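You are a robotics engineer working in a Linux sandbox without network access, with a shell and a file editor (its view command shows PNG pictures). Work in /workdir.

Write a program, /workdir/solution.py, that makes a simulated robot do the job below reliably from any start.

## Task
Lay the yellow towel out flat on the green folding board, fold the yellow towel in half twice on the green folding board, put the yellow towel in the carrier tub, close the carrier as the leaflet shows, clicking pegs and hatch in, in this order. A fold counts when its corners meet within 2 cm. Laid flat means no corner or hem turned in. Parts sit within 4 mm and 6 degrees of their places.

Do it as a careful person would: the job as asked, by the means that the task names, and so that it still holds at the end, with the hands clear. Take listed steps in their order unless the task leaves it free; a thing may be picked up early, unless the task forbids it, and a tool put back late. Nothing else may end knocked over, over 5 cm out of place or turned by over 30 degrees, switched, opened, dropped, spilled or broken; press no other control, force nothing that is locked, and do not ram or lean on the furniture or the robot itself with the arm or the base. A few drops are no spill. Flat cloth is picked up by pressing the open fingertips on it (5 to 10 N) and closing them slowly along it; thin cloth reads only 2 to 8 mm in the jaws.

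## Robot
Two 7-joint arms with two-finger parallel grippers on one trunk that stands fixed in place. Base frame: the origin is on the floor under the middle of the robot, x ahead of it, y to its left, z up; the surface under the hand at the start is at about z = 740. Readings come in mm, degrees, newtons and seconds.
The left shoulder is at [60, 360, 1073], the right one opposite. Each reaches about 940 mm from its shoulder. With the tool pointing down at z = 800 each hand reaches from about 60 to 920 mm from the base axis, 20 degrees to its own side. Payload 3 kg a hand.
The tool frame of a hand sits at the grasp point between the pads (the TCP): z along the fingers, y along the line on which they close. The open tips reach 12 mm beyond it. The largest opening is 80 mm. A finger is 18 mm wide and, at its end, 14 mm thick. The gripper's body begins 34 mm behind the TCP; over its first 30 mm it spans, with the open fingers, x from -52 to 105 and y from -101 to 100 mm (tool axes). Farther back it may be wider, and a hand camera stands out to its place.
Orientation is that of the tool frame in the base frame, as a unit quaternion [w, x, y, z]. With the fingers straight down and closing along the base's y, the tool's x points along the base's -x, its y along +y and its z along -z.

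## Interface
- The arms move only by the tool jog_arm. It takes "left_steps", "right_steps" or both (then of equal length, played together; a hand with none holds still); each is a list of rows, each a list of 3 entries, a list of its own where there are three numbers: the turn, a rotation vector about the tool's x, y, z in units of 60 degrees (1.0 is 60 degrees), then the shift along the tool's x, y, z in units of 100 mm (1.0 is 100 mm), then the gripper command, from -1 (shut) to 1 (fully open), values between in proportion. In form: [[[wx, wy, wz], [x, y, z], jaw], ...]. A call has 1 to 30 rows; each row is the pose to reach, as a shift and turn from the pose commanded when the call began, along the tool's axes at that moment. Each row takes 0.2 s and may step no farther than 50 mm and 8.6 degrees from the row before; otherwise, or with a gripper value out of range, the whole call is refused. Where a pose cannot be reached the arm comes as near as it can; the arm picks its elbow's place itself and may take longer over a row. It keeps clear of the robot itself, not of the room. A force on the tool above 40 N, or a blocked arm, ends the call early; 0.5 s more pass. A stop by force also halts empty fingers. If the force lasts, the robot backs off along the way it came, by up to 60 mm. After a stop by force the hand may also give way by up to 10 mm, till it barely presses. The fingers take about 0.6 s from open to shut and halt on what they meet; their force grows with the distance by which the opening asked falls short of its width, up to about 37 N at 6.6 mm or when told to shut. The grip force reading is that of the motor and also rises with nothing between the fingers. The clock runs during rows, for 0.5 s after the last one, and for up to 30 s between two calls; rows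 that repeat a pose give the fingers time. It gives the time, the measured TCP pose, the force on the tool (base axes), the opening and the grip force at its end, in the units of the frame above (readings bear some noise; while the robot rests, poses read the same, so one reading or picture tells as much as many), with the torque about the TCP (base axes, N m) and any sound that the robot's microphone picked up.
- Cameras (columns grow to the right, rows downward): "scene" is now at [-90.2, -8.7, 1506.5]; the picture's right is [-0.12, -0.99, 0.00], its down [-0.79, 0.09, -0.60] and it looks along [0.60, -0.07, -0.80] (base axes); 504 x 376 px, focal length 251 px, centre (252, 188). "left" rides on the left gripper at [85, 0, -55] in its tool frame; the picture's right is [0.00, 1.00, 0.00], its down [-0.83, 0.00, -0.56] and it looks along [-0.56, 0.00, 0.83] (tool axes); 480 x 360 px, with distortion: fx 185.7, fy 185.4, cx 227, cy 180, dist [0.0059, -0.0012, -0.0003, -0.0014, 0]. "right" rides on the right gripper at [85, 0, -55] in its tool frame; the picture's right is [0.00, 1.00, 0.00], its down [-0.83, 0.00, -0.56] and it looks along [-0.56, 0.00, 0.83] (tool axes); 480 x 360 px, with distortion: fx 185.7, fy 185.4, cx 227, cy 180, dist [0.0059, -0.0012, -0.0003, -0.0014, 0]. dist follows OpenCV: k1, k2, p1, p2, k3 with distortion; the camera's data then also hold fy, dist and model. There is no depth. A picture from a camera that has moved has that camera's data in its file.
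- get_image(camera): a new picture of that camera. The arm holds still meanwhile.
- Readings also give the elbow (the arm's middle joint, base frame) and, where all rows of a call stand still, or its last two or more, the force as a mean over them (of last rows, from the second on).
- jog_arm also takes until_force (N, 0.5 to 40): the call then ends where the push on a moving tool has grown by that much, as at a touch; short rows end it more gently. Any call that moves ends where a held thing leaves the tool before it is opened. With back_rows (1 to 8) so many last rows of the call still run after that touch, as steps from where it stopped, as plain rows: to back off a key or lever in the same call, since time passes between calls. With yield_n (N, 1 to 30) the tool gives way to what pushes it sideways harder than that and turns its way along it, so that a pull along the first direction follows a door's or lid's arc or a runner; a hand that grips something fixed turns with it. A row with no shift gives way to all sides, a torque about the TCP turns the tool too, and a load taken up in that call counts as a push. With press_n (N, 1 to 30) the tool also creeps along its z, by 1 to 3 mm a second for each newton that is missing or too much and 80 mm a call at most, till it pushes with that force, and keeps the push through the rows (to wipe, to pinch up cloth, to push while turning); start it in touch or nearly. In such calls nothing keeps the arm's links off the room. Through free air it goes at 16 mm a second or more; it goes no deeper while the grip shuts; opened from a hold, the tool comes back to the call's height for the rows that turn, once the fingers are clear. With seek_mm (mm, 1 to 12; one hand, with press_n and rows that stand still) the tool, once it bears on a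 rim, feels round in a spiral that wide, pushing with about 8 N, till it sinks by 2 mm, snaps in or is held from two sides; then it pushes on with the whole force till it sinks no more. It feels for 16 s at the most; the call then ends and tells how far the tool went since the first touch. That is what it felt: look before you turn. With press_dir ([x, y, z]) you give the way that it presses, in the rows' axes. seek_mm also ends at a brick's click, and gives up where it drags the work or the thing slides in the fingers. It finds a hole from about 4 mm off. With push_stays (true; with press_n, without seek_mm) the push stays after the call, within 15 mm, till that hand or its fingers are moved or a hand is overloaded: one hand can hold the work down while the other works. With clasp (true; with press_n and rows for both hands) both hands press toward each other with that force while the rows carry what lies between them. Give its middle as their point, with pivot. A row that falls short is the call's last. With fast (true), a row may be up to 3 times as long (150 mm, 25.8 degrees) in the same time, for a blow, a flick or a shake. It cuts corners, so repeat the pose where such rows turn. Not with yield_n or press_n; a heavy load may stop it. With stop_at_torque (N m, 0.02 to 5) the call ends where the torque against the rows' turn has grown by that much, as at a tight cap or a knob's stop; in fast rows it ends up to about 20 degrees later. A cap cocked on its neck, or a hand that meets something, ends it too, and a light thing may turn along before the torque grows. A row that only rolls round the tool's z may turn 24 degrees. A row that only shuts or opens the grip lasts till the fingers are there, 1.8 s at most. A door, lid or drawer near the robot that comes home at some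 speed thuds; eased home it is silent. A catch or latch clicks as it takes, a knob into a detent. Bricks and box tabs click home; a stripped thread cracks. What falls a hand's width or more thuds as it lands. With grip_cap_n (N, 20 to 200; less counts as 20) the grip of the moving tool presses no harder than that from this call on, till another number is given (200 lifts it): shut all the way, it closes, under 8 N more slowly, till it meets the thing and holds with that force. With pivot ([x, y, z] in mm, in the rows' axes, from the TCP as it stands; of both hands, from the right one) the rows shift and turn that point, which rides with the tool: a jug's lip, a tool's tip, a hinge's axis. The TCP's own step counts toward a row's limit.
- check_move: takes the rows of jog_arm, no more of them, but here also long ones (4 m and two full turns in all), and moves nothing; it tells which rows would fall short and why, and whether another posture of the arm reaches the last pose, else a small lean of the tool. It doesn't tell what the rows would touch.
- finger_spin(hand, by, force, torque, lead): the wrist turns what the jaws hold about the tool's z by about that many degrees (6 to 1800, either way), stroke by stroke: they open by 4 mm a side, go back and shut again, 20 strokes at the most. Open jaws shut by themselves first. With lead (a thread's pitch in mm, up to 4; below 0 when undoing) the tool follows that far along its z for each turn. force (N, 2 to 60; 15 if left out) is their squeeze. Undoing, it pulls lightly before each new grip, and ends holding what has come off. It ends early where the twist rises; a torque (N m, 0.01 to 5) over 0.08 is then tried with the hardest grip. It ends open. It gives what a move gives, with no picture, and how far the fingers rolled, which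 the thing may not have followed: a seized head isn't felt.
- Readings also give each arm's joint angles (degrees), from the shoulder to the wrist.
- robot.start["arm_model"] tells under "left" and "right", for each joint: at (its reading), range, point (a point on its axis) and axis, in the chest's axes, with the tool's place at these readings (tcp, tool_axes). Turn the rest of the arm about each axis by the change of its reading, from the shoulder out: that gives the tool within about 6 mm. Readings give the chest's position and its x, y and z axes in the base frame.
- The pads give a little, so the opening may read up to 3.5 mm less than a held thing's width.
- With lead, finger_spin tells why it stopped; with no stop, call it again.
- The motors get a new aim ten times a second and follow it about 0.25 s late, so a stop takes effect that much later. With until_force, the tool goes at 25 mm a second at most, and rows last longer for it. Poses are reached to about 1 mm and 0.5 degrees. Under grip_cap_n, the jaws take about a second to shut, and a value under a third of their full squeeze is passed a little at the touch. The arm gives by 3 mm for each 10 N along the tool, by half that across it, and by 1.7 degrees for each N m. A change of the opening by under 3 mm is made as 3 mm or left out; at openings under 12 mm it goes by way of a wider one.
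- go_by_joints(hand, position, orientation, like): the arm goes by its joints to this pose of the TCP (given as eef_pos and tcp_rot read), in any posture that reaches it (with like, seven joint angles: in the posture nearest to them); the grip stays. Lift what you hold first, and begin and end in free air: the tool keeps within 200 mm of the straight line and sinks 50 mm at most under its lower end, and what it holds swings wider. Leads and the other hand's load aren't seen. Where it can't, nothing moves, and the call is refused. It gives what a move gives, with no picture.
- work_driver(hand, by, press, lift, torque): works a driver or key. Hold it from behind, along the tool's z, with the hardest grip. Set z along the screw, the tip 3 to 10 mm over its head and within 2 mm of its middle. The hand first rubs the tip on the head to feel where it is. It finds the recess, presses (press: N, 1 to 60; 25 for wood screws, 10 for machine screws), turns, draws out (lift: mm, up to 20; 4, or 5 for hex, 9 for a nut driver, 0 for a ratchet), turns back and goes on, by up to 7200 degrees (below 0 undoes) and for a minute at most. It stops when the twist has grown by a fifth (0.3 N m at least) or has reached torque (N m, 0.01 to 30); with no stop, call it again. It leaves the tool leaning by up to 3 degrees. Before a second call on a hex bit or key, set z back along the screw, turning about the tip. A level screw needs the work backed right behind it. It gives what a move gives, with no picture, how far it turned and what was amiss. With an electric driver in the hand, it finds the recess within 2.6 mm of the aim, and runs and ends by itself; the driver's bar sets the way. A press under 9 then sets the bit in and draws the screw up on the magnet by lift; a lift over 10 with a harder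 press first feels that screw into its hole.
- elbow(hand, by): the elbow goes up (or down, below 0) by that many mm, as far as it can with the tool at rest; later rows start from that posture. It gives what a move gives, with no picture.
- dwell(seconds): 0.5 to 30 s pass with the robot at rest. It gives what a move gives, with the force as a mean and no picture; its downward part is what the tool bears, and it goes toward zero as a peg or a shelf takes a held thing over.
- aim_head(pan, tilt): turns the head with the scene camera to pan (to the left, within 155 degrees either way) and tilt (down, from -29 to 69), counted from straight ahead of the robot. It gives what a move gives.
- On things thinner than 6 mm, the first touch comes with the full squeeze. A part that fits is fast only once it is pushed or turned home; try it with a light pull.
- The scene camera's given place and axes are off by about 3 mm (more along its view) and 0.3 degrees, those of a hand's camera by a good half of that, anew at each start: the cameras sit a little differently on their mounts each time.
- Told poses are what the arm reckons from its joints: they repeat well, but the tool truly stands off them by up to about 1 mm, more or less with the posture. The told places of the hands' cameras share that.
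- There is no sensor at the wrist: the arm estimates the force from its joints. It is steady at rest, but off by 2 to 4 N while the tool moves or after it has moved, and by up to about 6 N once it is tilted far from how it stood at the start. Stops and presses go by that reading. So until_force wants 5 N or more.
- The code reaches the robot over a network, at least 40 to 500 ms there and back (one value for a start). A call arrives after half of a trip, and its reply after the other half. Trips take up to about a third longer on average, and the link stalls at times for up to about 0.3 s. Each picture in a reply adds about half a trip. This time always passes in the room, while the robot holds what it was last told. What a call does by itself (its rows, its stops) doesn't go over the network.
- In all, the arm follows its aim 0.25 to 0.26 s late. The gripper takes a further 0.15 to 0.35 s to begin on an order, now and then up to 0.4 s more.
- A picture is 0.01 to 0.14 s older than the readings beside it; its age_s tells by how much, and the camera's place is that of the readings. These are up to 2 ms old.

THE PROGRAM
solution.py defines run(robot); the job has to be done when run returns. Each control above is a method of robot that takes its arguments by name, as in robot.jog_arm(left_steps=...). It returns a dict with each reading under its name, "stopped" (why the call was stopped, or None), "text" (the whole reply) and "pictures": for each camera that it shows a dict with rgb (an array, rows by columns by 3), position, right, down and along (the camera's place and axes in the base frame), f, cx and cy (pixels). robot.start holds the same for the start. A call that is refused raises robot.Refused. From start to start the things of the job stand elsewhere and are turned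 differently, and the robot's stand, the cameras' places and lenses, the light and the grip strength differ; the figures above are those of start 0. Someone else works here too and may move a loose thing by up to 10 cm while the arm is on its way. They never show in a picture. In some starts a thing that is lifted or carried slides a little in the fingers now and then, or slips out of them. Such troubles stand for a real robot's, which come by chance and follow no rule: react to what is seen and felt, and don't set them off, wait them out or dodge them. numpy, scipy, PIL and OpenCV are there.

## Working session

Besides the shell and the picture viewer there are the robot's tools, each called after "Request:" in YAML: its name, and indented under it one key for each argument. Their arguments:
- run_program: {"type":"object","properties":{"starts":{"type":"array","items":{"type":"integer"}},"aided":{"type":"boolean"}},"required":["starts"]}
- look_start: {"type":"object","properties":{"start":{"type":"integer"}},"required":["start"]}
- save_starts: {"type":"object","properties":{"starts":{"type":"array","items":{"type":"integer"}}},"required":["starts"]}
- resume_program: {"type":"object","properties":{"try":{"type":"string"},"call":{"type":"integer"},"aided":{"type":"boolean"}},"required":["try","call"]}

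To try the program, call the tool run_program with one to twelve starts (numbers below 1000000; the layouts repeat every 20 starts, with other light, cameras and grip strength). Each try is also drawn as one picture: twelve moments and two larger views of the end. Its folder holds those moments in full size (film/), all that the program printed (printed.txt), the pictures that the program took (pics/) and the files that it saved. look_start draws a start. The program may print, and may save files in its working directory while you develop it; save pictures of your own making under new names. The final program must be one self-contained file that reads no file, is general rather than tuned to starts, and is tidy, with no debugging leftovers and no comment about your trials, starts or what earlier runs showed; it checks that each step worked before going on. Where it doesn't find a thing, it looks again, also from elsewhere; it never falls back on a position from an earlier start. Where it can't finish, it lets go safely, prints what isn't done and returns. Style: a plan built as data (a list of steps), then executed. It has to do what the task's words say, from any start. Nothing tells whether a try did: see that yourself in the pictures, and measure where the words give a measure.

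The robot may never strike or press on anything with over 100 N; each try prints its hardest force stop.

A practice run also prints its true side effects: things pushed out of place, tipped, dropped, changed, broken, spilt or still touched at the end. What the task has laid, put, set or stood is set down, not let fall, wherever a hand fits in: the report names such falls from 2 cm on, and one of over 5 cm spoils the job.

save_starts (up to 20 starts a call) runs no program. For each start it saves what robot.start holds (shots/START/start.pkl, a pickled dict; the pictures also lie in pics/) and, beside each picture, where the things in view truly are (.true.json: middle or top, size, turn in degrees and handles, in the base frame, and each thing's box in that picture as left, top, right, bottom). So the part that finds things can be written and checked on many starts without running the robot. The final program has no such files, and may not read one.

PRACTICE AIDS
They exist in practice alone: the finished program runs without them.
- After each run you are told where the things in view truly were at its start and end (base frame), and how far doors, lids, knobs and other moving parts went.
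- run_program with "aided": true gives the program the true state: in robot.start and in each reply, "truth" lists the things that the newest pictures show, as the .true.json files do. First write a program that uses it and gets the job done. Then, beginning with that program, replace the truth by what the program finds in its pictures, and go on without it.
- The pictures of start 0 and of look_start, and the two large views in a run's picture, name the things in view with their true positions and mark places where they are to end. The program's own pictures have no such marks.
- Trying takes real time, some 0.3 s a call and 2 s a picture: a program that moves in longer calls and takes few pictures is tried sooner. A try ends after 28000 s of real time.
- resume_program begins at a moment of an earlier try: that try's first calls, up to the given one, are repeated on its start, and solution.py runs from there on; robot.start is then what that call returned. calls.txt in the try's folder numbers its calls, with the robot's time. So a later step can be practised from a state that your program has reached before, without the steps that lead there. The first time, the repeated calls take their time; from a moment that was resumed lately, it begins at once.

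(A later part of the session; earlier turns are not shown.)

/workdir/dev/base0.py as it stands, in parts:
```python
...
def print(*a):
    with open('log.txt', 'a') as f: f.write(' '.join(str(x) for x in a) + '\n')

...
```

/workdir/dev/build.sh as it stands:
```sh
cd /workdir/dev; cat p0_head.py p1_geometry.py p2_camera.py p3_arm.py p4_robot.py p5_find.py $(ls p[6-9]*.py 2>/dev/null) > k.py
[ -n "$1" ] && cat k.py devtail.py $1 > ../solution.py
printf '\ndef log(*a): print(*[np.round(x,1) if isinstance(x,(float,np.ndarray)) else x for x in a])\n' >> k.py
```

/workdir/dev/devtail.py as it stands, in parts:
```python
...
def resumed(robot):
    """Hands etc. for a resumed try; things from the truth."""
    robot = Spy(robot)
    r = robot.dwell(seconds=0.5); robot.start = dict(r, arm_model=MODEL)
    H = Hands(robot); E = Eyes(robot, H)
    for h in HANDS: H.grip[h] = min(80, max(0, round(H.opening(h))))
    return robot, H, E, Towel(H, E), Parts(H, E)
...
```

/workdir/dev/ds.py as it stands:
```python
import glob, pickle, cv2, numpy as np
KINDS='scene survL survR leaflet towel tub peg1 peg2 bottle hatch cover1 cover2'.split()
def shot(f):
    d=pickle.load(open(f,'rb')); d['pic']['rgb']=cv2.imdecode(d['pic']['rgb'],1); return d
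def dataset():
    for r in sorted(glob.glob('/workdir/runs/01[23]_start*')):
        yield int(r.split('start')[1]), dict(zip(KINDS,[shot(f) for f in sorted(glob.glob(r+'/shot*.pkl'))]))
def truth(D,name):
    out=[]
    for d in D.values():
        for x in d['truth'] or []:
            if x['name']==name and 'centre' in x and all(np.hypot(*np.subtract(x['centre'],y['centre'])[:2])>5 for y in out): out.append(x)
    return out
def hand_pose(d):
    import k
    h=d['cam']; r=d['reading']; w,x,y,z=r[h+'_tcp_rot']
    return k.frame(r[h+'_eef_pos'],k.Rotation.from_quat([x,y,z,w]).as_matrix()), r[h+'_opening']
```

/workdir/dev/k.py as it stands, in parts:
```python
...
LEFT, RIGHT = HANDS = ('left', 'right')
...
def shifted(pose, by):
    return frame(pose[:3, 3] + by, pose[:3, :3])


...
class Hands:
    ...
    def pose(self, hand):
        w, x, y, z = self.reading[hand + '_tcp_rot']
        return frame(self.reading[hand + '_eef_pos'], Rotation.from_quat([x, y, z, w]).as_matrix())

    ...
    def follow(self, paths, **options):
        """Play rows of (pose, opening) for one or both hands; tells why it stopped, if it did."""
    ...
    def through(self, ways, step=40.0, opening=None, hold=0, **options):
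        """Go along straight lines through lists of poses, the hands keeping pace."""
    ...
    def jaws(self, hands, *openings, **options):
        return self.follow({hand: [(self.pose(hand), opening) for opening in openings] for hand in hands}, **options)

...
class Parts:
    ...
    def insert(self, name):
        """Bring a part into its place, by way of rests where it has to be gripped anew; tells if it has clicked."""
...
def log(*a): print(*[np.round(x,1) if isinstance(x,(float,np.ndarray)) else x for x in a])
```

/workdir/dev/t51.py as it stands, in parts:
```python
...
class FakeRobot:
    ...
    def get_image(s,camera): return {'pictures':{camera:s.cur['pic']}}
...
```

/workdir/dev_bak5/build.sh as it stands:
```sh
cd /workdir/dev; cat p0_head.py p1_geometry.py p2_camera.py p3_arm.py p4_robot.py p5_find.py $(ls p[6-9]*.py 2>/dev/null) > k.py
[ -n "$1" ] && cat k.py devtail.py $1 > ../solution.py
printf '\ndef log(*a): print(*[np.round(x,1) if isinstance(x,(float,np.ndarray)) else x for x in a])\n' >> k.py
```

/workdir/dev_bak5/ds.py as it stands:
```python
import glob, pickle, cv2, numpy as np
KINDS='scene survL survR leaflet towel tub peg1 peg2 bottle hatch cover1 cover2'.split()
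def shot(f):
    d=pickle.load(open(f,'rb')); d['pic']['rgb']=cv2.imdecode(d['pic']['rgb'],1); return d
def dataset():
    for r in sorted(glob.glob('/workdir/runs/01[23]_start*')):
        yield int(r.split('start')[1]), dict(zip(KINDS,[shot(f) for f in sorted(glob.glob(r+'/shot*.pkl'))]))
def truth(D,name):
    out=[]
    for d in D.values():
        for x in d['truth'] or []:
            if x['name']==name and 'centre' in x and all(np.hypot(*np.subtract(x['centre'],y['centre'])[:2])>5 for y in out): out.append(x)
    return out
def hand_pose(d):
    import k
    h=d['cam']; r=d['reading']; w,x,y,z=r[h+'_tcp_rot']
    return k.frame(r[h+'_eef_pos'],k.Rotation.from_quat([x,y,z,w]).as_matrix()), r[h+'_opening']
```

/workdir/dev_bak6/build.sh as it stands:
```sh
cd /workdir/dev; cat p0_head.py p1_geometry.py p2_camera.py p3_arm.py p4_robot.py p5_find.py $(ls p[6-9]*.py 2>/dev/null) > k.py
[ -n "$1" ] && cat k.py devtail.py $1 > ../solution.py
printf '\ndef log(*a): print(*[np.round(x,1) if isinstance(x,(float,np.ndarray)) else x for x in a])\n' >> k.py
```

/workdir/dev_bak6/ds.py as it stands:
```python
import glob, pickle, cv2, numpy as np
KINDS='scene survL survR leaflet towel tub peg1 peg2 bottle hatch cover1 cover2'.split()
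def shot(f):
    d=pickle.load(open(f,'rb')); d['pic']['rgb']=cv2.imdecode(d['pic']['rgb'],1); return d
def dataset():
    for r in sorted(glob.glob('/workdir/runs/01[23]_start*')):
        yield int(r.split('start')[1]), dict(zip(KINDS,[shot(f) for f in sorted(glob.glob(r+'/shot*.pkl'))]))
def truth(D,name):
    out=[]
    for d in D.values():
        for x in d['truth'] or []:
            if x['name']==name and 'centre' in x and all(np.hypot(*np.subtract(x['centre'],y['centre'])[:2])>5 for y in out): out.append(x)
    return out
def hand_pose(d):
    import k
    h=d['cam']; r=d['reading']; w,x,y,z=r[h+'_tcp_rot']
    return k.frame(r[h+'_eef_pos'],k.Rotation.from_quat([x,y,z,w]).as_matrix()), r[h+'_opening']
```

Request:
run_program:
  starts: [109,111,100,115,122,97,94,101,103,105,106,107]
  aided: true

```text
start 109: the program ran to its end; ended at 375 s after 183 calls; force stops 0; side effects: none; picture: runs/052_start109/film.png
truly, at the start (base frame, mm): yellow towel middle [433.0, -56.0, 764.0], its own corners [[570.0, -188.0, 759.0], [553.0, 116.0, 759.0], [393.0, -24.0, 764.0], [312.0, -191.0, 759.0]], 77% lying open; green folding board top [434.0, -47.0, 756.0], turned 89.0 degrees; carrier tub top [448.0, 278.0, 744.0], turned -90.0 degrees; carrier cover middle [445.0, -463.0, 795.0], turned -88.0 degrees; drinking bottle middle [634.0, -127.0, 757.0], turned 137.0 degrees; cover peg middle [639.0, -18.0, 750.0], turned 143.0 degrees; cover peg middle [668.0, 57.0, 750.0], turned -6.0 degrees; feeding hatch middle [638.0, -294.0, 776.0], turned 92.0 degrees; peg block middle [635.0, 163.0, 751.0], turned -90.0 degrees; carrier tub middle [448.0, 278.0, 771.0], turned -90.0 degrees; bottle block middle [636.0, -261.0, 757.0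], turned -88.0 degrees; green folding board middle [434.0, -47.0, 748.0], turned -91.0 degrees; leaflet middle [819.0, -80.0, 873.0], turned -90.0 degrees
truly, at the end (base frame, mm): yellow towel middle [443.0, 264.0, 760.0], its own corners [[513.0, 336.0, 766.0], [500.0, 344.0, 747.0], [507.0, 347.0, 753.0], [530.0, 332.0, 757.0]], 24% lying open; green folding board top [434.0, -47.0, 756.0], turned 89.0 degrees; carrier tub top [448.0, 278.0, 744.0], turned -90.0 degrees; carrier cover middle [530.0, -492.0, 795.0], turned -87.0 degrees; drinking bottle middle [634.0, -127.0, 757.0], turned 137.0 degrees; cover peg middle [639.0, -18.0, 750.0], turned 143.0 degrees; feeding hatch middle [638.0, -294.0, 776.0], turned 92.0 degrees; carrier tub middle [448.0, 278.0, 771.0], turned -90.0 degrees; peg block middle [635.0, 163.0, 751.0], turned -90.0 degrees; green folding board middle [434.0, -47.0, 748.0], turned -91.0 degrees
truly, parts that move: door lever turns from 0 (shut) to 40 (open) degrees: -0 at the start, -0 to -0 on the way, -0 at the end
0 steps left

start 111: the program ran to its end; ended at 483 s after 223 calls; force stops 0; side effects: none; picture: runs/052_start111/film.png
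truly, at the start (base frame, mm): yellow towel middle [488.0, -14.0, 764.0], its own corners [[620.0, -151.0, 759.0], [613.0, 154.0, 759.0], [448.0, 19.0, 764.0], [362.0, -145.0, 759.0]], 78% lying open; green folding board top [488.0, -2.0, 756.0], turned 90.0 degrees; carrier tub top [498.0, 328.0, 744.0], turned -90.0 degrees; carrier cover middle [498.0, -337.0, 795.0], turned -90.0 degrees; drinking bottle middle [781.0, -301.0, 757.0], turned 166.0 degrees; cover peg middle [702.0, 113.0, 750.0], turned 134.0 degrees; cover peg middle [690.0, 29.0, 750.0], turned -80.0 degrees; feeding hatch middle [685.0, -250.0, 776.0], turned 90.0 degrees; carrier tub middle [498.0, 328.0, 771.0], turned -90.0 degrees; bottle block middle [685.0, -217.0, 757.0], turned -90.0 degrees; peg block middle [685.0, 213.0, 751.0], turned -90.0 degrees; green folding board middle [488.0, -2.0, 748.0], turned -90.0 degrees; leaflet middle [847.0, 24.0, 873.0], turned -90.0 degrees
truly, at the end (base frame, mm): yellow towel middle [495.0, 318.0, 763.0], its own corners [[569.0, 389.0, 759.0], [554.0, 388.0, 747.0], [579.0, 382.0, 748.0], [566.0, 389.0, 753.0]], 22% lying open; green folding board top [488.0, -2.0, 756.0], turned 90.0 degrees; carrier tub top [498.0, 328.0, 744.0], turned -90.0 degrees; carrier cover middle [523.0, -408.0, 795.0], turned -90.0 degrees; drinking bottle middle [781.0, -301.0, 757.0], turned 166.0 degrees; cover peg middle [690.0, 29.0, 750.0], turned -80.0 degrees; feeding hatch middle [685.0, -250.0, 776.0], turned 90.0 degrees; carrier tub middle [498.0, 328.0, 771.0], turned -90.0 degrees; peg block middle [685.0, 213.0, 751.0], turned -90.0 degrees; green folding board middle [488.0, -2.0, 748.0], turned -90.0 degrees; leaflet middle [847.0, 24.0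, 873.0], turned -90.0 degrees
0 steps left

start 100: the program ran to its end; ended at 457 s after 219 calls; force stops 0; side effects: none; picture: runs/052_start100/film.png
truly, at the start (base frame, mm): yellow towel middle [444.0, 5.0, 764.0], its own corners [[580.0, -128.0, 759.0], [565.0, 176.0, 759.0], [404.0, 37.0, 764.0], [322.0, -129.0, 759.0]], 77% lying open; green folding board top [422.0, -27.0, 756.0], turned 90.0 degrees; carrier tub top [448.0, 328.0, 744.0], turned -90.0 degrees; carrier cover middle [465.0, -421.0, 795.0], turned 179.0 degrees; drinking bottle middle [643.0, 28.0, 757.0], turned 43.0 degrees; cover peg middle [653.0, 325.0, 750.0], turned 34.0 degrees; cover peg middle [649.0, 112.0, 750.0], turned 96.0 degrees; feeding hatch middle [657.0, -285.0, 776.0], turned 102.0 degrees; bottle block middle [650.0, -253.0, 757.0], turned -78.0 degrees; carrier tub middle [448.0, 328.0, 771.0], turned -90.0 degrees; peg block middle [635.0, 213.0, 751.0], turned -90.0 degrees; leaflet middle [813.0, 35.0, 873.0], turned -90.0 degrees; green folding board middle [422.0, -27.0, 748.0], turned -90.0 degrees
truly, at the end (base frame, mm): yellow towel middle [448.0, 303.0, 762.0], its own corners [[513.0, 382.0, 762.0], [504.0, 356.0, 747.0], [507.0, 397.0, 747.0], [513.0, 383.0, 753.0]], 24% lying open; green folding board top [422.0, -27.0, 756.0], turned 90.0 degrees; carrier tub top [448.0, 328.0, 744.0], turned -90.0 degrees; carrier cover middle [465.0, -421.0, 795.0], turned 179.0 degrees; drinking bottle middle [643.0, 28.0, 757.0], turned 43.0 degrees; cover peg middle [653.0, 325.0, 750.0], turned 34.0 degrees; cover peg middle [649.0, 112.0, 750.0], turned 96.0 degrees; feeding hatch middle [657.0, -285.0, 776.0], turned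 102.0 degrees; carrier tub middle [448.0, 328.0, 771.0], turned -90.0 degrees; peg block middle [635.0, 213.0, 751.0], turned -90.0 degrees; green folding board middle [422.0, -27.0, 748.0], turned -90.0 degrees; leaflet middle [813.0, 35.0, 873.0], turned -90.0 degrees
truly, parts that move: door lever turns from 0 (shut) to 40 (open) degrees: -0 at the start, -0 to -0 on the way, -0 at the end
0 steps left

start 115: the program ran to its end; ended at 821 s after 452 calls; force stops 0; side effects: none; picture: runs/052_start115/film.png
truly, at the start (base frame, mm): yellow towel middle [435.0, -76.0, 764.0], its own corners [[565.0, -215.0, 759.0], [562.0, 90.0, 759.0], [396.0, -42.0, 764.0], [307.0, -206.0, 759.0]], 76% lying open; green folding board top [438.0, -102.0, 756.0], turned 90.0 degrees; carrier tub top [448.0, 228.0, 744.0], turned -90.0 degrees; carrier cover middle [430.0, -466.0, 795.0], turned -90.0 degrees; drinking bottle middle [630.0, -101.0, 757.0], turned 175.0 degrees; cover peg middle [641.0, 229.0, 750.0], turned -73.0 degrees; cover peg middle [636.0, -13.0, 750.0], turned -28.0 degrees; feeding hatch middle [635.0, -350.0, 776.0], turned 90.0 degrees; carrier tub middle [448.0, 228.0, 771.0], turned -90.0 degrees; peg block middle [635.0, 113.0, 751.0], turned -90.0 degrees; bottle block middle [635.0, -317.0, 757.0], turned -90.0 degrees; green folding board middle [438.0, -102.0, 748.0], turned -90.0 degrees; leaflet middle [799.0, -202.0, 873.0], turned -85.0 degrees
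truly, at the end (base frame, mm): yellow towel middle [496.0, 5.0, 769.0], its own corners [[440.0, 84.0, 778.0], [441.0, 96.0, 759.0], [437.0, 97.0, 767.0], [445.0, 86.0, 771.0]], 26% lying open; green folding board top [438.0, -102.0, 756.0], turned 90.0 degrees; carrier tub top [448.0, 228.0, 744.0], turned -90.0 degrees; carrier cover middle [430.0, -466.0, 795.0], turned -90.0 degrees; drinking bottle middle [630.0, -101.0, 757.0], turned 175.0 degrees; cover peg middle [641.0, 229.0, 750.0], turned -73.0 degrees; cover peg middle [636.0, -13.0, 750.0], turned -28.0 degrees; feeding hatch middle [635.0, -350.0, 776.0], turned 90.0 degrees
Could not bring the corners of the second fold together: the corners of the second fold do not meet.
Could not bring the corners of the second fold together: the corners of the second fold do not meet.
Could not bring the corners of the second fold together: the corners of the second fold do not meet.
Could not bring the corners of the second fold together: the corners of the second fold do not meet.
3 steps left

start 122: the program ran to its end; ended at 471 s after 206 calls; force stops 0; side effects: none; picture: runs/052_start122/film.png
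truly, at the start (base frame, mm): yellow towel middle [579.0, 70.0, 764.0], its own corners [[714.0, -65.0, 759.0], [702.0, 240.0, 759.0], [539.0, 103.0, 764.0], [456.0, -63.0, 759.0]], 78% lying open; green folding board top [588.0, 98.0, 756.0], turned 90.0 degrees; carrier tub top [598.0, 428.0, 744.0], turned -90.0 degrees; carrier cover middle [598.0, -237.0, 795.0], turned -90.0 degrees; drinking bottle middle [780.0, 149.0, 757.0], turned 172.0 degrees; cover peg middle [837.0, 356.0, 750.0], turned -93.0 degrees; cover peg middle [814.0, 235.0, 750.0], turned -111.0 degrees; feeding hatch middle [791.0, -150.0, 776.0], turned 93.0 degrees; carrier tub middle [598.0, 428.0, 771.0], turned -90.0 degrees; green folding board middle [588.0, 98.0, 748.0], turned -90.0 degrees; peg block middle [785.0, 313.0, 751.0], turned -90.0 degrees
truly, at the end (base frame, mm): yellow towel middle [598.0, 415.0, 759.0], its own corners [[672.0, 481.0, 764.0], [662.0, 489.0, 747.0], [669.0, 489.0, 752.0], [675.0, 492.0, 757.0]], 25% lying open; green folding board top [588.0, 98.0, 756.0], turned 90.0 degrees; carrier tub top [598.0, 428.0, 744.0], turned -90.0 degrees; carrier cover middle [568.0, -308.0, 795.0], turned -90.0 degrees; drinking bottle middle [780.0, 149.0, 757.0], turned 172.0 degrees; cover peg middle [837.0, 356.0, 750.0], turned -93.0 degrees; feeding hatch middle [791.0, -150.0, 776.0], turned 93.0 degrees; carrier tub middle [598.0, 428.0, 771.0], turned -90.0 degrees; peg block middle [785.0, 313.0, 751.0], turned -90.0 degrees; green folding board middle [588.0, 98.0, 748.0], turned -90.0 degrees
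0 steps left

start 97: the program ran to its end; ended at 481 s after 241 calls; force stops 0; side effects: none; picture: runs/052_start97/film.png
truly, at the start (base frame, mm): yellow towel middle [432.0, -8.0, 764.0], its own corners [[563.0, -146.0, 759.0], [558.0, 159.0, 759.0], [392.0, 25.0, 764.0], [305.0, -138.0, 759.0]], 77% lying open; green folding board top [419.0, 1.0, 756.0], turned 91.0 degrees; carrier tub top [448.0, 328.0, 744.0], turned -90.0 degrees; carrier cover middle [430.0, -334.0, 795.0], turned -91.0 degrees; drinking bottle middle [728.0, -260.0, 757.0], turned 53.0 degrees; cover peg middle [619.0, -55.0, 750.0], turned 20.0 degrees; cover peg middle [628.0, 2.0, 750.0], turned -57.0 degrees; feeding hatch middle [635.0, -250.0, 776.0], turned 90.0 degrees; bottle block middle [635.0, -217.0, 757.0], turned -90.0 degrees; peg block middle [635.0, 213.0, 751.0], turned -90.0 degrees; carrier tub middle [448.0, 328.0, 771.0], turned -90.0 degrees; leaflet middle [818.0, 33.0, 873.0], turned -88.0 degrees
truly, at the end (base frame, mm): yellow towel middle [447.0, 315.0, 759.0], its own corners [[505.0, 394.0, 763.0], [513.0, 389.0, 747.0], [515.0, 393.0, 752.0], [526.0, 390.0, 757.0]], 24% lying open; green folding board top [419.0, 1.0, 756.0], turned 91.0 degrees; carrier tub top [448.0, 328.0, 744.0], turned -90.0 degrees; carrier cover middle [397.0, -379.0, 795.0], turned -91.0 degrees; drinking bottle middle [728.0, -260.0, 757.0], turned 53.0 degrees; cover peg middle [628.0, 2.0, 750.0], turned -57.0 degrees; feeding hatch middle [635.0, -250.0, 776.0], turned 90.0 degrees; carrier tub middle [448.0, 328.0, 771.0], turned -90.0 degrees; peg block middle [635.0, 213.0, 751.0], turned -90.0 degrees; green folding board middle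 [419.0, 1.0, 748.0], turned -89.0 degrees; leaflet middle [818.0, 33.0, 873.0], turned -88.0 degrees
truly, parts that move: door lever turns from 0 (shut) to 40 (open) degrees: -0 at the start, -0 to -0 on the way, -0 at the end
0 steps left

start 94: the program ran to its end; ended at 398 s after 185 calls; force stops 0; side effects: none; picture: runs/052_start94/film.png
truly, at the start (base frame, mm): yellow towel middle [542.0, 79.0, 764.0], its own corners [[674.0, -58.0, 759.0], [667.0, 247.0, 759.0], [502.0, 112.0, 764.0], [416.0, -52.0, 759.0]], 77% lying open; green folding board top [538.0, 98.0, 756.0], turned 90.0 degrees; carrier tub top [548.0, 428.0, 744.0], turned -90.0 degrees; carrier cover middle [537.0, -267.0, 795.0], turned -94.0 degrees; drinking bottle middle [741.0, 155.0, 757.0], turned -9.0 degrees; cover peg middle [783.0, 55.0, 750.0], turned 1.0 degrees; cover peg middle [735.0, -28.0, 750.0], turned -106.0 degrees; feeding hatch middle [756.0, -188.0, 776.0], turned 86.0 degrees; carrier tub middle [548.0, 428.0, 771.0], turned -90.0 degrees; green folding board middle [538.0, 98.0, 748.0], turned -90.0 degrees; peg block middle [735.0, 313.0, 751.0], turned -90.0 degrees; bottle block middle [759.0, -155.0, 757.0], turned -94.0 degrees; leaflet middle [921.0, 78.0, 873.0], turned -89.0 degrees
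truly, at the end (base frame, mm): yellow towel middle [551.0, 417.0, 762.0], its own corners [[621.0, 490.0, 761.0], [601.0, 491.0, 747.0], [612.0, 492.0, 751.0], [623.0, 490.0, 754.0]], 23% lying open; green folding board top [538.0, 98.0, 756.0], turned 90.0 degrees; carrier tub top [548.0, 428.0, 744.0], turned -90.0 degrees; carrier cover middle [537.0, -267.0, 795.0], turned -94.0 degrees; drinking bottle middle [741.0, 155.0, 757.0], turned -9.0 degrees; cover peg middle [783.0, 55.0, 750.0], turned 1.0 degrees; feeding hatch middle [756.0, -188.0, 776.0], turned 86.0 degrees; carrier tub middle [548.0, 428.0, 771.0], turned -90.0 degrees; peg block middle [735.0, 313.0, 751.0], turned -90.0 degrees; green folding board middle [538.0, 98.0, 748.0], turned -90.0 degrees
0 steps left

start 101: the program ran to its end; ended at 392 s after 192 calls; force stops 0; side effects: none; picture: runs/052_start101/film.png
truly, at the start (base frame, mm): yellow towel middle [541.0, -67.0, 764.0], its own corners [[672.0, -204.0, 759.0], [666.0, 101.0, 759.0], [501.0, -34.0, 764.0], [415.0, -198.0, 759.0]], 77% lying open; green folding board top [533.0, -49.0, 756.0], turned 90.0 degrees; carrier tub top [548.0, 278.0, 744.0], turned -90.0 degrees; carrier cover middle [489.0, -441.0, 795.0], turned -1.0 degrees; drinking bottle middle [801.0, -411.0, 757.0], turned 103.0 degrees; cover peg middle [838.0, 141.0, 750.0], turned 162.0 degrees; cover peg middle [725.0, -133.0, 750.0], turned 121.0 degrees; feeding hatch middle [745.0, -279.0, 776.0], turned 97.0 degrees; carrier tub middle [548.0, 278.0, 771.0], turned -90.0 degrees; peg block middle [735.0, 163.0, 751.0], turned -90.0 degrees; bottle block middle [741.0, -246.0, 757.0], turned -83.0 degrees; green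 folding board middle [533.0, -49.0, 748.0], turned -90.0 degrees
truly, at the end (base frame, mm): yellow towel middle [548.0, 261.0, 761.0], its own corners [[608.0, 337.0, 764.0], [601.0, 345.0, 747.0], [613.0, 347.0, 752.0], [602.0, 340.0, 759.0]], 23% lying open; green folding board top [533.0, -50.0, 756.0], turned 90.0 degrees; carrier tub top [548.0, 278.0, 744.0], turned -90.0 degrees; carrier cover middle [489.0, -441.0, 795.0], turned -1.0 degrees; drinking bottle middle [801.0, -411.0, 757.0], turned 103.0 degrees; cover peg middle [838.0, 141.0, 750.0], turned 162.0 degrees; feeding hatch middle [745.0, -279.0, 776.0], turned 97.0 degrees; carrier tub middle [548.0, 278.0, 771.0], turned -90.0 degrees; peg block middle [735.0, 163.0, 751.0], turned -90.0 degrees; green folding board middle [533.0, -50.0, 748.0], turned -90.0 degrees
0 steps left

start 103: the program ran to its end; ended at 352 s after 181 calls; force stops 0; side effects: none; picture: runs/052_start103/film.png
truly, at the start (base frame, mm): yellow towel middle [494.0, -95.0, 764.0], its own corners [[630.0, -228.0, 758.0], [615.0, 76.0, 759.0], [454.0, -63.0, 764.0], [372.0, -229.0, 759.0]], 77% lying open; green folding board top [470.0, -97.0, 756.0], turned 89.0 degrees; carrier tub top [498.0, 228.0, 744.0], turned -90.0 degrees; carrier cover middle [474.0, -508.0, 795.0], turned -167.0 degrees; drinking bottle middle [687.0, -255.0, 790.0], turned -97.0 degrees; cover peg middle [694.0, 270.0, 750.0], turned 5.0 degrees; cover peg middle [772.0, 200.0, 750.0], turned 0.0 degrees; feeding hatch middle [679.0, -326.0, 776.0], turned 83.0 degrees; peg block middle [685.0, 113.0, 751.0], turned -90.0 degrees; carrier tub middle [498.0, 228.0, 771.0], turned -90.0 degrees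; green folding board middle [470.0, -97.0, 748.0], turned -91.0 degrees; bottle block middle [682.0, -293.0, 757.0], turned -97.0 degrees; leaflet middle [847.0, -103.0, 873.0], turned -87.0 degrees
truly, at the end (base frame, mm): yellow towel middle [496.0, 213.0, 761.0], its own corners [[574.0, 284.0, 766.0], [556.0, 286.0, 747.0], [577.0, 288.0, 751.0], [570.0, 288.0, 757.0]], 23% lying open; green folding board top [470.0, -97.0, 756.0], turned 89.0 degrees; carrier tub top [498.0, 228.0, 744.0], turned -90.0 degrees; carrier cover middle [474.0, -508.0, 795.0], turned -167.0 degrees; drinking bottle middle [687.0, -255.0, 790.0], turned -97.0 degrees; cover peg middle [694.0, 270.0, 750.0], turned 5.0 degrees; cover peg middle [772.0, 200.0, 750.0], turned 0.0 degrees; feeding hatch middle [679.0, -326.0, 776.0], turned 83.0 degrees; carrier tub middle [498.0, 228.0, 771.0], turned -90.0 degrees; peg block middle [685.0, 113.0, 751.0], turned -90.0 degrees; green folding board middle [470.0, -97.0, 748.0], turned -91.0 degrees; leaflet middle [847.0, -103.0, 873.0], turned -87.0 degrees
truly, parts that move: door lever turns from 0 (shut) to 40 (open) degrees: -0 at the start, -0 to -0 on the way, -0 at the end
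0 steps left

start 105: the program ran to its end; ended at 407 s after 187 calls; force stops 0; side effects: none; picture: runs/052_start105/film.png
truly, at the start (base frame, mm): yellow towel middle [594.0, 105.0, 764.0], its own corners [[730.0, -28.0, 759.0], [715.0, 276.0, 759.0], [554.0, 137.0, 764.0], [472.0, -29.0, 759.0]], 77% lying open; green folding board top [588.0, 98.0, 756.0], turned 90.0 degrees; carrier tub top [598.0, 428.0, 744.0], turned -90.0 degrees; carrier cover middle [614.0, -295.0, 795.0], turned 4.0 degrees; drinking bottle middle [777.0, 82.0, 757.0], turned -166.0 degrees; cover peg middle [819.0, 424.0, 750.0], turned -57.0 degrees; cover peg middle [803.0, -2.0, 750.0], turned -20.0 degrees; feeding hatch middle [790.0, -156.0, 776.0], turned 92.0 degrees; carrier tub middle [598.0, 428.0, 771.0], turned -90.0 degrees; peg block middle [785.0, 313.0, 751.0], turned -90.0 degrees; green folding board middle [588.0, 98.0, 748.0], turned -90.0 degrees; bottle block middle [789.0, -123.0, 757.0], turned -88.0 degrees
truly, at the end (base frame, mm): yellow towel middle [607.0, 410.0, 765.0], its own corners [[680.0, 461.0, 762.0], [640.0, 476.0, 747.0], [656.0, 483.0, 757.0], [673.0, 470.0, 756.0]], 21% lying open; green folding board top [588.0, 98.0, 756.0], turned 90.0 degrees; carrier tub top [598.0, 428.0, 744.0], turned -90.0 degrees; carrier cover middle [614.0, -295.0, 795.0], turned 4.0 degrees; drinking bottle middle [777.0, 82.0, 757.0], turned -166.0 degrees; cover peg middle [819.0, 424.0, 750.0], turned -57.0 degrees; feeding hatch middle [790.0, -156.0, 776.0], turned 92.0 degrees; carrier tub middle [598.0, 428.0, 771.0], turned -90.0 degrees; peg block middle [785.0, 313.0, 751.0], turned -90.0 degrees; green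 folding board middle [588.0, 98.0, 748.0], turned -90.0 degrees
0 steps left

start 106: the program ran to its end; ended at 391 s after 178 calls; force stops 0; side effects: none; picture: runs/052_start106/film.png
truly, at the start (base frame, mm): yellow towel middle [537.0, -95.0, 764.0], its own corners [[665.0, -235.0, 759.0], [666.0, 70.0, 759.0], [498.0, -61.0, 764.0], [408.0, -223.0, 759.0]], 76% lying open; green folding board top [538.0, -102.0, 756.0], turned 90.0 degrees; carrier tub top [548.0, 228.0, 744.0], turned -90.0 degrees; carrier cover middle [553.0, -538.0, 795.0], turned -176.0 degrees; drinking bottle middle [743.0, 16.0, 757.0], turned 135.0 degrees; cover peg middle [774.0, 192.0, 750.0], turned 43.0 degrees; cover peg middle [741.0, -111.0, 750.0], turned -50.0 degrees; feeding hatch middle [751.0, -357.0, 776.0], turned 93.0 degrees; carrier tub middle [548.0, 228.0, 771.0], turned -90.0 degrees; peg block middle [735.0, 113.0, 751.0], turned -90.0 degrees; green folding board middle [538.0, -102.0, 748.0], turned -90.0 degrees; bottle block middle [750.0, -324.0, 757.0], turned -87.0 degrees
truly, at the end (base frame, mm): yellow towel middle [547.0, 218.0, 759.0], its own corners [[623.0, 274.0, 765.0], [607.0, 293.0, 747.0], [617.0, 297.0, 753.0], [621.0, 286.0, 759.0]], 25% lying open; green folding board top [538.0, -102.0, 756.0], turned 90.0 degrees; carrier tub top [548.0, 228.0, 744.0], turned -90.0 degrees; carrier cover middle [553.0, -538.0, 795.0], turned -176.0 degrees; drinking bottle middle [743.0, 16.0, 757.0], turned 135.0 degrees; cover peg middle [774.0, 192.0, 750.0], turned 43.0 degrees; cover peg middle [741.0, -111.0, 750.0], turned -50.0 degrees; feeding hatch middle [751.0, -357.0, 776.0], turned 93.0 degrees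; carrier tub middle [548.0, 228.0, 771.0], turned -90.0 degrees; peg block middle [735.0, 113.0, 751.0], turned -90.0 degrees; green folding board middle [538.0, -102.0, 748.0], turned -90.0 degrees; leaflet middle [921.0, -74.0, 873.0], turned -87.0 degrees
truly, parts that move: door lever turns from 0 (shut) to 40 (open) degrees: -0 at the start, -0 to -0 on the way, -0 at the end
0 steps left

start 107: the program ran to its end; ended at 428 s after 190 calls; force stops 0; side effects: none; picture: runs/052_start107/film.png
truly, at the start (base frame, mm): yellow towel middle [544.0, 105.0, 764.0], its own corners [[680.0, -28.0, 759.0], [665.0, 276.0, 759.0], [504.0, 137.0, 764.0], [422.0, -29.0, 759.0]], 77% lying open; green folding board top [526.0, 98.0, 756.0], turned 89.0 degrees; carrier tub top [548.0, 428.0, 744.0], turned -90.0 degrees; carrier cover middle [616.0, -346.0, 795.0], turned -83.0 degrees; drinking bottle middle [783.0, 76.0, 757.0], turned -34.0 degrees; cover peg middle [781.0, 199.0, 750.0], turned -135.0 degrees; cover peg middle [772.0, 419.0, 750.0], turned 138.0 degrees; feeding hatch middle [764.0, -99.0, 776.0], turned 103.0 degrees; carrier tub middle [548.0, 428.0, 771.0], turned -90.0 degrees; bottle block middle [757.0, -67.0, 757.0], turned -77.0 degrees; green folding board middle [526.0, 98.0, 748.0], turned -91.0 degrees; peg block middle [735.0, 313.0, 751.0], turned -90.0 degrees
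truly, at the end (base frame, mm): yellow towel middle [550.0, 417.0, 761.0], its own corners [[623.0, 488.0, 761.0], [604.0, 491.0, 747.0], [617.0, 494.0, 750.0], [615.0, 493.0, 757.0]], 23% lying open; green folding board top [526.0, 98.0, 756.0], turned 89.0 degrees; carrier tub top [548.0, 428.0, 744.0], turned -90.0 degrees; carrier cover middle [616.0, -346.0, 795.0], turned -83.0 degrees; drinking bottle middle [783.0, 76.0, 757.0], turned -34.0 degrees; cover peg middle [772.0, 419.0, 750.0], turned 138.0 degrees; feeding hatch middle [764.0, -99.0, 776.0], turned 103.0 degrees; carrier tub middle [548.0, 428.0, 771.0], turned -90.0 degrees; peg block middle [735.0, 313.0, 751.0], turned -90.0 degrees; green folding board middle [526.0, 98.0, 748.0], turned -91.0 degrees; leaflet middle [920.0, 112.0, 873.0], turned -91.0 degrees
0 steps left
```

```bash
cd /workdir; cat > dev/f2.sh <<'E'
for r in /workdir/runs/$1*; do echo "$(basename $r | sed s/_start/:/) $(sed -n '/== bring the corners of the first/,/== make room/p' $r/log.txt | grep -E 'TRUE2' | head -4| sed -e 's/.*T-B //' | tr '\n' ' ')"; sed -n '/== bring the corners of the second/,/== put the towel/p' $r/log.txt | grep -E 'TRUE4|TOP' | head -${2:-10} | sed -e 's/.*\] TL/   TL/' -e 's/TOP \[[^]]*\]/top/' -e 's/crease \[[^]]*\]/cr/' | paste - - ;  echo "   tub $(grep TRUE4 $r/log.txt | tail -1 | sed -e 's/.*\] TL/TL/') $(grep STOW $r/log.txt | sed 's/.*\] //' | tr '\n' ' ')"; done
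E
sh dev/f2.sh 052
```

```text
052:100 [[-11,6],[-3,9]] [[0,8],[2,11]] 
   TL [-7,1,6] TR [-2,-2,12] BR [-5,-13,18] GAP 14.1	top 4.8 16.7 miss [4.7,17.4,0.] cr [6.8,31.7,0.]
   TL [-7,1,6] TR [-2,-2,12] BR [-5,-13,18] GAP 14.1	top 5.2 18.2 miss [4.6,18.2,0.] cr [6.5,29.,0.]
   TL [-7,2,6] TR [-2,0,12] BR [-4,1,19] GAP 7.3	top 6.6 2.9 miss [3.,7.2,0.] cr [4.9,16.2,0.]
   TL [-7,2,6] TR [-2,0,12] BR [-4,1,19] GAP 7.3	top 6.5 3.1 miss [2.7,6.9,0.] cr [4.3,17.,0.]
   TL [-7,2,6] TR [-2,0,12] BR [-4,1,19] GAP 7.3	top 6.3 2.7 miss [3.1,7.,0.] cr [4.1,16.,0.]
   tub TL [3,41,0] TR [9,27,6] BR [9,26,15] GAP 41.1 left 11.5 
052:101 [[-5,8],[-12,14]] [[5,8],[-3,14]] 
   TL [-4,1,7] TR [0,-11,12] BR [-1,-21,18] GAP 22.2	top 3.7 24.7 miss [6.8,18.,0.] cr [3.7,39.8,0.]
   TL [-2,13,7] TR [1,4,12] BR [2,5,18] GAP 13.2	top 5.5 11.3 miss [2.1,-6.5,0.] cr [0.2,17.,0.]
   TL [-1,16,5] TR [0,14,11] BR [2,17,18] GAP 17.1	top 6.3 1.4 miss [1.4,-19.3,0.] cr [2.3,3.9,0.]
   TL [-1,10,7] TR [1,-1,12] BR [2,0,18] GAP 11.2	top 5.4 12.8 miss [1.1,-3.1,0.] cr [1.4,14.9,0.]
   tub TL [12,2,5] TR [1,-5,12] BR [7,-8,17] GAP 13.0 left 12.9 
052:103 [[-11,6],[-4,8]] [[0,11],[1,13]] 
   TL [-5,4,7] TR [-2,0,13] BR [-4,-8,18] GAP 12.0	top 5.0 14.7 miss [3.,18.9,0.] cr [5.6,27.5,0.]
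   TL [-5,12,7] TR [-4,8,13] BR [-3,7,19] GAP 13.0	top 6.9 7.5 miss [0.7,5.,0.] cr [3.6,14.1,0.]
   TL [-5,16,6] TR [-5,13,12] BR [-4,15,19] GAP 16.8	top 7.9 2.4 miss [0.4,-2.3,0.] cr [2.,6.2,0.]
   tub TL [21,2,4] TR [14,2,10] BR [18,-2,19] GAP 21.1 left 12.0 
052:105 [[-7,7],[-12,11]] [[4,11],[-8,15]] 
   TL [-3,1,7] TR [7,5,16] BR [9,-6,20] GAP 13.9	top 6.2 14.0 miss [-2.5,19.9,0.] cr [0.2,29.6,0.]
   TL [0,11,6] TR [8,18,14] BR [11,16,21] GAP 19.7	top 7.9 2.5 miss [-6.1,-0.5,0.] cr [3.9,7.3,0.]
   tub TL [16,7,10] TR [33,-6,9] BR [40,-15,15] GAP 42.7 left 11.0 
052:106 [[-9,7],[-4,8]] [[2,10],[1,10]] 
   TL [-5,2,7] TR [2,-1,13] BR [-3,-10,18] GAP 12.2	top 5.6 15.1 miss [5.8,15.1,0.] cr [5.6,31.,0.]
   TL [-3,12,6] TR [2,13,12] BR [0,12,18] GAP 13.2	top 7.4 1.9 miss [1.5,-3.5,0.] cr [4.2,9.2,0.]
   tub TL [10,4,6] TR [14,-7,12] BR [16,-19,18] GAP 24.8 left 12.2 
052:107 [[-7,8],[-2,9]] [[2,12],[2,10]] 
   TL [-5,5,7] TR [-2,-1,12] BR [-6,-9,18] GAP 14.0	top 6.9 16.8 miss [5.5,14.1,0.] cr [7.7,27.9,0.]
   TL [-5,13,6] TR [-4,9,12] BR [-5,10,18] GAP 13.9	top 7.6 1.5 miss [4.5,-2.3,0.] cr [3.1,2.,0.]
   tub TL [13,3,3] TR [11,2,10] BR [19,-3,14] GAP 19.2 left 12.6 
052:109 [[-9,4],[-11,10]] [[1,9],[-2,13]] 
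   TL [-4,1,6] TR [14,21,11] BR [-2,-8,18] GAP 33.1	top 3.9 9.9 miss [7.8,1.5,0.] cr [1.,19.,0.]
   TL [-4,1,6] TR [14,21,11] BR [-1,-1,19] GAP 26.9	top 7.1 8.6 miss [4.6,-2.4,0.] cr [-1.1,15.1,0.]
   TL [-3,5,6] TR [14,25,11] BR [0,8,19] GAP 28.7	top 8.6 9.0 miss [2.2,-6.5,0.] cr [2.5,7.7,0.]
   tub TL [7,3,6] TR [30,-12,10] BR [13,-8,19] GAP 32.3 right 11.9 
052:111 [[-12,4],[0,8]] [[-1,6],[5,10]] 
   TL [-2,5,9] TR [-6,-9,12] BR [-11,-17,17] GAP 23.8	top 3.9 8.4 miss [8.7,7.5,0.] cr [13.7,25.5,0.]
   TL [3,17,8] TR [-1,5,12] BR [-7,0,17] GAP 19.7	top 6.6 6.4 miss [3.2,-5.9,0.] cr [6.7,14.9,0.]
   TL [4,19,8] TR [0,9,12] BR [-7,7,17] GAP 19.4	top 7.9 7.2 miss [1.8,-8.8,0.] cr [2.5,7.8,0.]
   tub TL [25,-6,1] TR [12,1,6] BR [15,1,12] GAP 25.7 left 13.6 
052:115 [[-6,6],[-1,8]] [[6,10],[4,12]] 
   TL [-4,1,8] TR [4,-11,12] BR [-2,-22,18] GAP 23.1	top 3.2 22.2 miss [7.5,17.8,0.] cr [3.4,37.1,0.]
   TL [-4,1,8] TR [5,-10,12] BR [0,-10,19] GAP 14.2	top 5.8 16.5 miss [4.8,12.2,0.] cr [2.8,25.6,0.]
   TL [-4,1,8] TR [5,-10,12] BR [0,-11,19] GAP 14.2	top 5.7 16.0 miss [4.6,11.9,0.] cr [2.8,25.8,0.]
   TL [-4,1,8] TR [5,-10,12] BR [0,-11,19] GAP 14.2	top 5.5 15.7 miss [4.8,11.2,0.] cr [2.7,26.,0.]
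   TL [-4,1,8] TR [5,-10,12] BR [0,-11,19] GAP 14.2	top 4.6 15.6 miss [5.4,11.7,0.] cr [2.7,25.5,0.]
   tub TL [-4,1,8] TR [5,-10,12] BR [-1,-12,19] GAP 14.2 
052:122 [[-7,7],[-10,9]] [[4,12],[-4,12]] 
   TL [-2,3,6] TR [-5,7,12] BR [-3,-3,18] GAP 10.2	top 5.4 13.6 miss [6.3,15.7,0.] cr [8.7,17.9,0.]
   TL [-2,5,6] TR [-4,10,12] BR [-2,6,19] GAP 10.8	top 6.9 2.1 miss [4.6,5.5,0.] cr [2.4,8.4,0.]
   tub TL [7,0,5] TR [13,3,10] BR [10,-8,17] GAP 13.3 left 11.3 
052:94 [[-12,3],[-2,7]] [[1,8],[3,10]] 
   TL [-5,1,6] TR [1,5,13] BR [-9,-6,18] GAP 14.9	top 7.3 7.7 miss [10.3,10.,0.] cr [9.6,24.1,0.]
   TL [-1,9,5] TR [4,16,12] BR [-6,10,19] GAP 16.5	top 9.5 4.4 miss [6.,1.2,0.] cr [3.1,5.4,0.]
   tub TL [11,1,4] TR [22,-1,7] BR [20,-1,14] GAP 22.0 left 12.5 
052:97 [[-6,6],[-4,8]] [[4,8],[0,12]] 
   TL [-2,1,9] TR [13,16,15] BR [-4,-9,18] GAP 30.2	top 5.7 7.1 miss [9.9,4.4,0.] cr [5.6,19.2,0.]
   TL [-2,1,9] TR [13,16,15] BR [-4,-9,18] GAP 30.2	top 5.8 7.6 miss [9.7,4.8,0.] cr [5.5,22.6,0.]
   TL [-2,1,9] TR [13,16,14] BR [-4,-9,18] GAP 30.2	top 6.1 7.9 miss [9.8,4.8,0.] cr [5.5,21.8,0.]
   TL [-2,1,9] TR [13,16,14] BR [-4,-9,18] GAP 30.2	top 5.4 7.8 miss [10.5,5.6,0.] cr [5.5,21.9,0.]
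   TL [-2,1,8] TR [13,17,14] BR [-6,-6,19] GAP 29.8	top 7.1 8.4 miss [10.1,6.6,0.] cr [4.8,15.7,0.]
   tub TL [2,4,5] TR [13,1,10] BR [-8,5,16] GAP 21.4 left 13.3 
```

```bash
cd /workdir; for s in 97 109 106 122; do echo $s; sed -n '/== fold the towel in half again/,/== bring the corners of the second/p' runs/052_start$s/log.txt | grep "^#" | tail -6 | cut -c1-70; done; sed -n '/== bring the corners of the second/,/== put/p' runs/052_start115/log.txt | grep press_n | head -6 | cut -c1-70;  sed -n '/== bring the corners of the second/,/== put/p' runs/052_start106/log.txt | grep press_n | head -6 | cut -c1-70; python3 - <<'E'
import sys; sys.path.insert(0,'/workdir/dev')
import ds,glob
s=ds.shot(sorted(glob.glob('/workdir/runs/051_start111/shot*.pkl'))[-1]); print([x for x in s['truth'] if 'towel' in x['name']])
E
cat > dev/d12.py <<'E'
MODE = 0
def run(robot):
    robot, H, E, T, P = resumed(robot)
    H.grip[RIGHT] = 0
    def pic(tag):
        robot.get_image(camera='right')
        t = [x for x in robot.truth or [] if x['name'] == 'yellow towel' and 'own_corners' in x]
        if t:
            C = np.array(t[0]['own_corners']); log('C', tag, 'BL', (C[1] - P0[:3, 3]).round().astype(int), 'TL TR BR', (C[[2, 3, 0]] - C[1]).round().astype(int))
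    P0 = H.pose(RIGHT); pic('held')
    if MODE == 0:
        H.jaws([RIGHT], 20, 35, 45, 45, 45); pic('open')
    if MODE == 1:
        H.follow({RIGHT: [(shifted(P0, (o - 8) / 2 * Y), o) for o in (*range(14, 75, 6), 74, 74)]}); pic('open')
    H.through({RIGHT: [shifted(H.pose(RIGHT), r * Z) for r in (30, 70)]}, step=15); pic('up')
E
cd dev; sh build.sh d12.py
```

```text
97
#137 t306 jog r [466.5,-134.,771.9] F [-1,0,6] op 59.7 g 0 J [15,24,12
#138 t316 jog r [467.9,-115.4,772.] F [0,-1,7] op 8.2 g 27 J [1,27,26,
#139 t318 jog r [466.3,-115.5,787.1] F [-2,0,0] op 6.8 g 22 J [25,22,5
#140 t323 jog r [470.7,137.5,792.6] F [-3,1,4] op 6.8 g 22 J [41,40,10
#141 t326 jog r [471.,137.1,791.2] F [-2,1,2] op 44.8 g 0 J [41,40,10,
#142 t328 jog r [471.3,136.8,861.7] F [0,0,0] op 44.8 g 0 J [41,32,10,
109
#114 t248 jog r [501.,-185.9,772.7] F [-3,0,6] op 60.1 g 0 J [5,25,14,
#115 t253 jog r [501.8,-167.5,774.7] F [0,0,8] op 7.6 g 26 J [-7,28,26
#116 t254 jog r [500.8,-166.9,790.3] F [-4,0,4] op 6.9 g 23 J [14,22,8
#117 t260 jog r [488.8,81.7,793.1] F [0,-1,5] op 6.9 g 23 J [33,37,13,
#118 t262 jog r [488.2,80.9,791.8] F [-2,0,1] op 44.9 g 0 J [33,37,13,
#119 t264 jog r [488.2,81.1,861.9] F [-2,-1,1] op 44.9 g 0 J [32,29,14
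106
#126 t286 jog r [519.1,-237.,772.8] F [-2,0,7] op 59.8 g 0 J [-2,25,14
#127 t291 jog r [521.1,-218.6,773.6] F [0,-3,7] op 8.6 g 22 J [-14,28,
#128 t292 jog r [519.9,-218.4,789.8] F [-2,1,1] op 7.2 g 17 J [8,22,7,
#129 t298 jog r [532.7,32.6,793.6] F [0,2,3] op 7.2 g 17 J [27,37,13,1
#130 t305 jog r [532.9,31.9,792.9] F [-1,1,2] op 45.4 g 0 J [27,37,13,
#131 t307 jog r [532.7,31.6,862.9] F [-2,2,2] op 45.4 g 0 J [24,28,16,
122
#156 t365 jog r [580.5,-42.9,771.9] F [-3,-1,6] op 59.8 g 0 J [15,39,1
#157 t370 jog r [580.8,-24.9,772.2] F [2,-2,7] op 7.4 g 25 J [9,41,22,
#158 t372 jog r [579.4,-24.2,787.3] F [0,0,0] op 6.8 g 22 J [21,38,12,
#159 t378 jog r [578.,229.2,793.9] F [-1,-1,3] op 6.8 g 22 J [41,67,14
#160 t380 jog r [578.1,228.7,792.3] F [-2,-1,2] op 44.8 g 0 J [41,67,1
#161 t382 jog r [578.4,229.2,862.1] F [-1,1,0] op 44.8 g 0 J [40,60,15
#134 t314 jog l [535.4,29.8,792.1] F [-1,0,2] op 8.0 g 0 J [41,32,-6,1
#135 t316 jog l [539.,66.9,784.3] F [-1,-3,4] op 8.0 g 0 J [38,31,-6,1
#146 t332 jog l [537.1,43.4,794.6] F [1,-1,3] op 8.0 g 0 J [40,31,-6,1
#147 t334 jog l [539.1,69.2,789.3] F [-1,-2,1] op 8.0 g 0 J [38,30,-6,
#158 t349 jog l [538.2,42.9,795.8] F [0,-1,2] op 7.4 g 0 J [40,31,-6,1
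#159 t351 jog l [539.2,68.4,790.1] F [-1,-2,1] op 7.4 g 0 J [38,30,-6,
#144 t332 jog l [576.4,35.,788.1] F [1,1,1] op 7.2 g 0 J [38,36,-6,113
#145 t334 jog l [580.6,65.5,783.3] F [-1,-4,4] op 6.8 g 0 J [35,35,-6,
[{'name': 'yellow towel', 'centre': [508.0, 115.0, 769.0], 'corners': [[435.0, 35.0, 769.0], [558.0, 29.0, 773.0], [575.0, 202.0, 768.0], [466.0, 214.0, 770.0]], 'top_z': 789.0, 'own_corners': [[454.0, 202.0, 778.0], [451.0, 195.0, 759.0], [448.0, 199.0, 765.0], [466.0, 214.0, 770.0]], 'lies_open': 0.27}]
```

Request:
resume_program:
  try: "052_start97"
  call: 140
  aided: true

```text
start 97: the program ran to its end; ended at 329 s after 6 calls; force stops 0; side effects: none; picture: runs/053_start97/film.png
truly, at the start (base frame, mm): yellow towel middle [432.0, -8.0, 764.0], its own corners [[563.0, -146.0, 759.0], [558.0, 159.0, 759.0], [392.0, 25.0, 764.0], [305.0, -138.0, 759.0]], 77% lying open; green folding board top [419.0, 1.0, 756.0], turned 91.0 degrees; carrier tub top [448.0, 328.0, 744.0], turned -90.0 degrees; carrier cover middle [430.0, -334.0, 795.0], turned -91.0 degrees; drinking bottle middle [728.0, -260.0, 757.0], turned 53.0 degrees; cover peg middle [619.0, -55.0, 750.0], turned 20.0 degrees; cover peg middle [628.0, 2.0, 750.0], turned -57.0 degrees; feeding hatch middle [635.0, -250.0, 776.0], turned 90.0 degrees; bottle block middle [635.0, -217.0, 757.0], turned -90.0 degrees; peg block middle [635.0, 213.0, 751.0], turned -90.0 degrees; carrier tub middle [448.0, 328.0, 771.0], turned -90.0 degrees; leaflet middle [818.0, 33.0, 873.0], turned -88.0 degrees
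truly, at the end (base frame, mm): yellow towel middle [472.0, 111.0, 768.0], its own corners [[412.0, 188.0, 777.0], [417.0, 197.0, 759.0], [415.0, 198.0, 768.0], [430.0, 213.0, 774.0]], 28% lying open; green folding board top [419.0, 1.0, 756.0], turned 91.0 degrees; carrier tub top [448.0, 328.0, 744.0], turned -90.0 degrees; carrier cover middle [397.0, -379.0, 795.0], turned -91.0 degrees; drinking bottle middle [728.0, -260.0, 757.0], turned 53.0 degrees; cover peg middle [619.0, -55.0, 750.0], turned 20.0 degrees; cover peg middle [628.0, 2.0, 750.0], turned -57.0 degrees; feeding hatch middle [635.0, -250.0, 776.0], turned 90.0 degrees; green folding board middle [419.0, 1.0, 748.0], turned -89.0 degrees; peg block middle [635.0, 213.0, 751.0], turned -90.0 degrees; carrier tub middle [448.0, 328.0, 771.0], turned -90.0 degrees; leaflet middle [818.0, 33.0, 873.0], turned -88.0 degrees; bottle block middle [635.0, -217.0, 757.0], turned -90.0 degrees
truly, parts that move: door lever turns from 0 (shut) to 40 (open) degrees: -0 at the start, -0 to -0 on the way, -0 at the end
```

Request:
resume_program:
  try: "052_start106"
  call: 129
  aided: true

```text
start 106: the program ran to its end; ended at 309 s after 6 calls; force stops 0; side effects: none; picture: runs/054_start106/film.png
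truly, at the start (base frame, mm): yellow towel middle [537.0, -95.0, 764.0], its own corners [[665.0, -235.0, 759.0], [666.0, 70.0, 759.0], [498.0, -61.0, 764.0], [408.0, -223.0, 759.0]], 76% lying open; green folding board top [538.0, -102.0, 756.0], turned 90.0 degrees; carrier tub top [548.0, 228.0, 744.0], turned -90.0 degrees; carrier cover middle [553.0, -538.0, 795.0], turned -176.0 degrees; drinking bottle middle [743.0, 16.0, 757.0], turned 135.0 degrees; cover peg middle [774.0, 192.0, 750.0], turned 43.0 degrees; cover peg middle [741.0, -111.0, 750.0], turned -50.0 degrees; feeding hatch middle [751.0, -357.0, 776.0], turned 93.0 degrees; carrier tub middle [548.0, 228.0, 771.0], turned -90.0 degrees; peg block middle [735.0, 113.0, 751.0], turned -90.0 degrees; green folding board middle [538.0, -102.0, 748.0], turned -90.0 degrees; bottle block middle [750.0, -324.0, 757.0], turned -87.0 degrees
truly, at the end (base frame, mm): yellow towel middle [535.0, 4.0, 769.0], its own corners [[482.0, 85.0, 777.0], [485.0, 95.0, 759.0], [480.0, 97.0, 766.0], [487.0, 94.0, 772.0]], 27% lying open; green folding board top [538.0, -102.0, 756.0], turned 90.0 degrees; carrier tub top [548.0, 228.0, 744.0], turned -90.0 degrees; carrier cover middle [553.0, -538.0, 795.0], turned -176.0 degrees; drinking bottle middle [743.0, 16.0, 757.0], turned 135.0 degrees; cover peg middle [774.0, 192.0, 750.0], turned 43.0 degrees; cover peg middle [741.0, -111.0, 750.0], turned -50.0 degrees; feeding hatch middle [751.0, -357.0, 776.0], turned 93.0 degrees; green folding board middle [538.0, -102.0, 748.0], turned -90.0 degrees; carrier tub middle [548.0, 228.0, 771.0], turned -90.0 degrees; peg block middle [735.0, 113.0, 751.0], turned -90.0 degrees; leaflet middle [921.0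, -74.0, 873.0], turned -87.0 degrees; bottle block middle [750.0, -324.0, 757.0], turned -87.0 degrees
```

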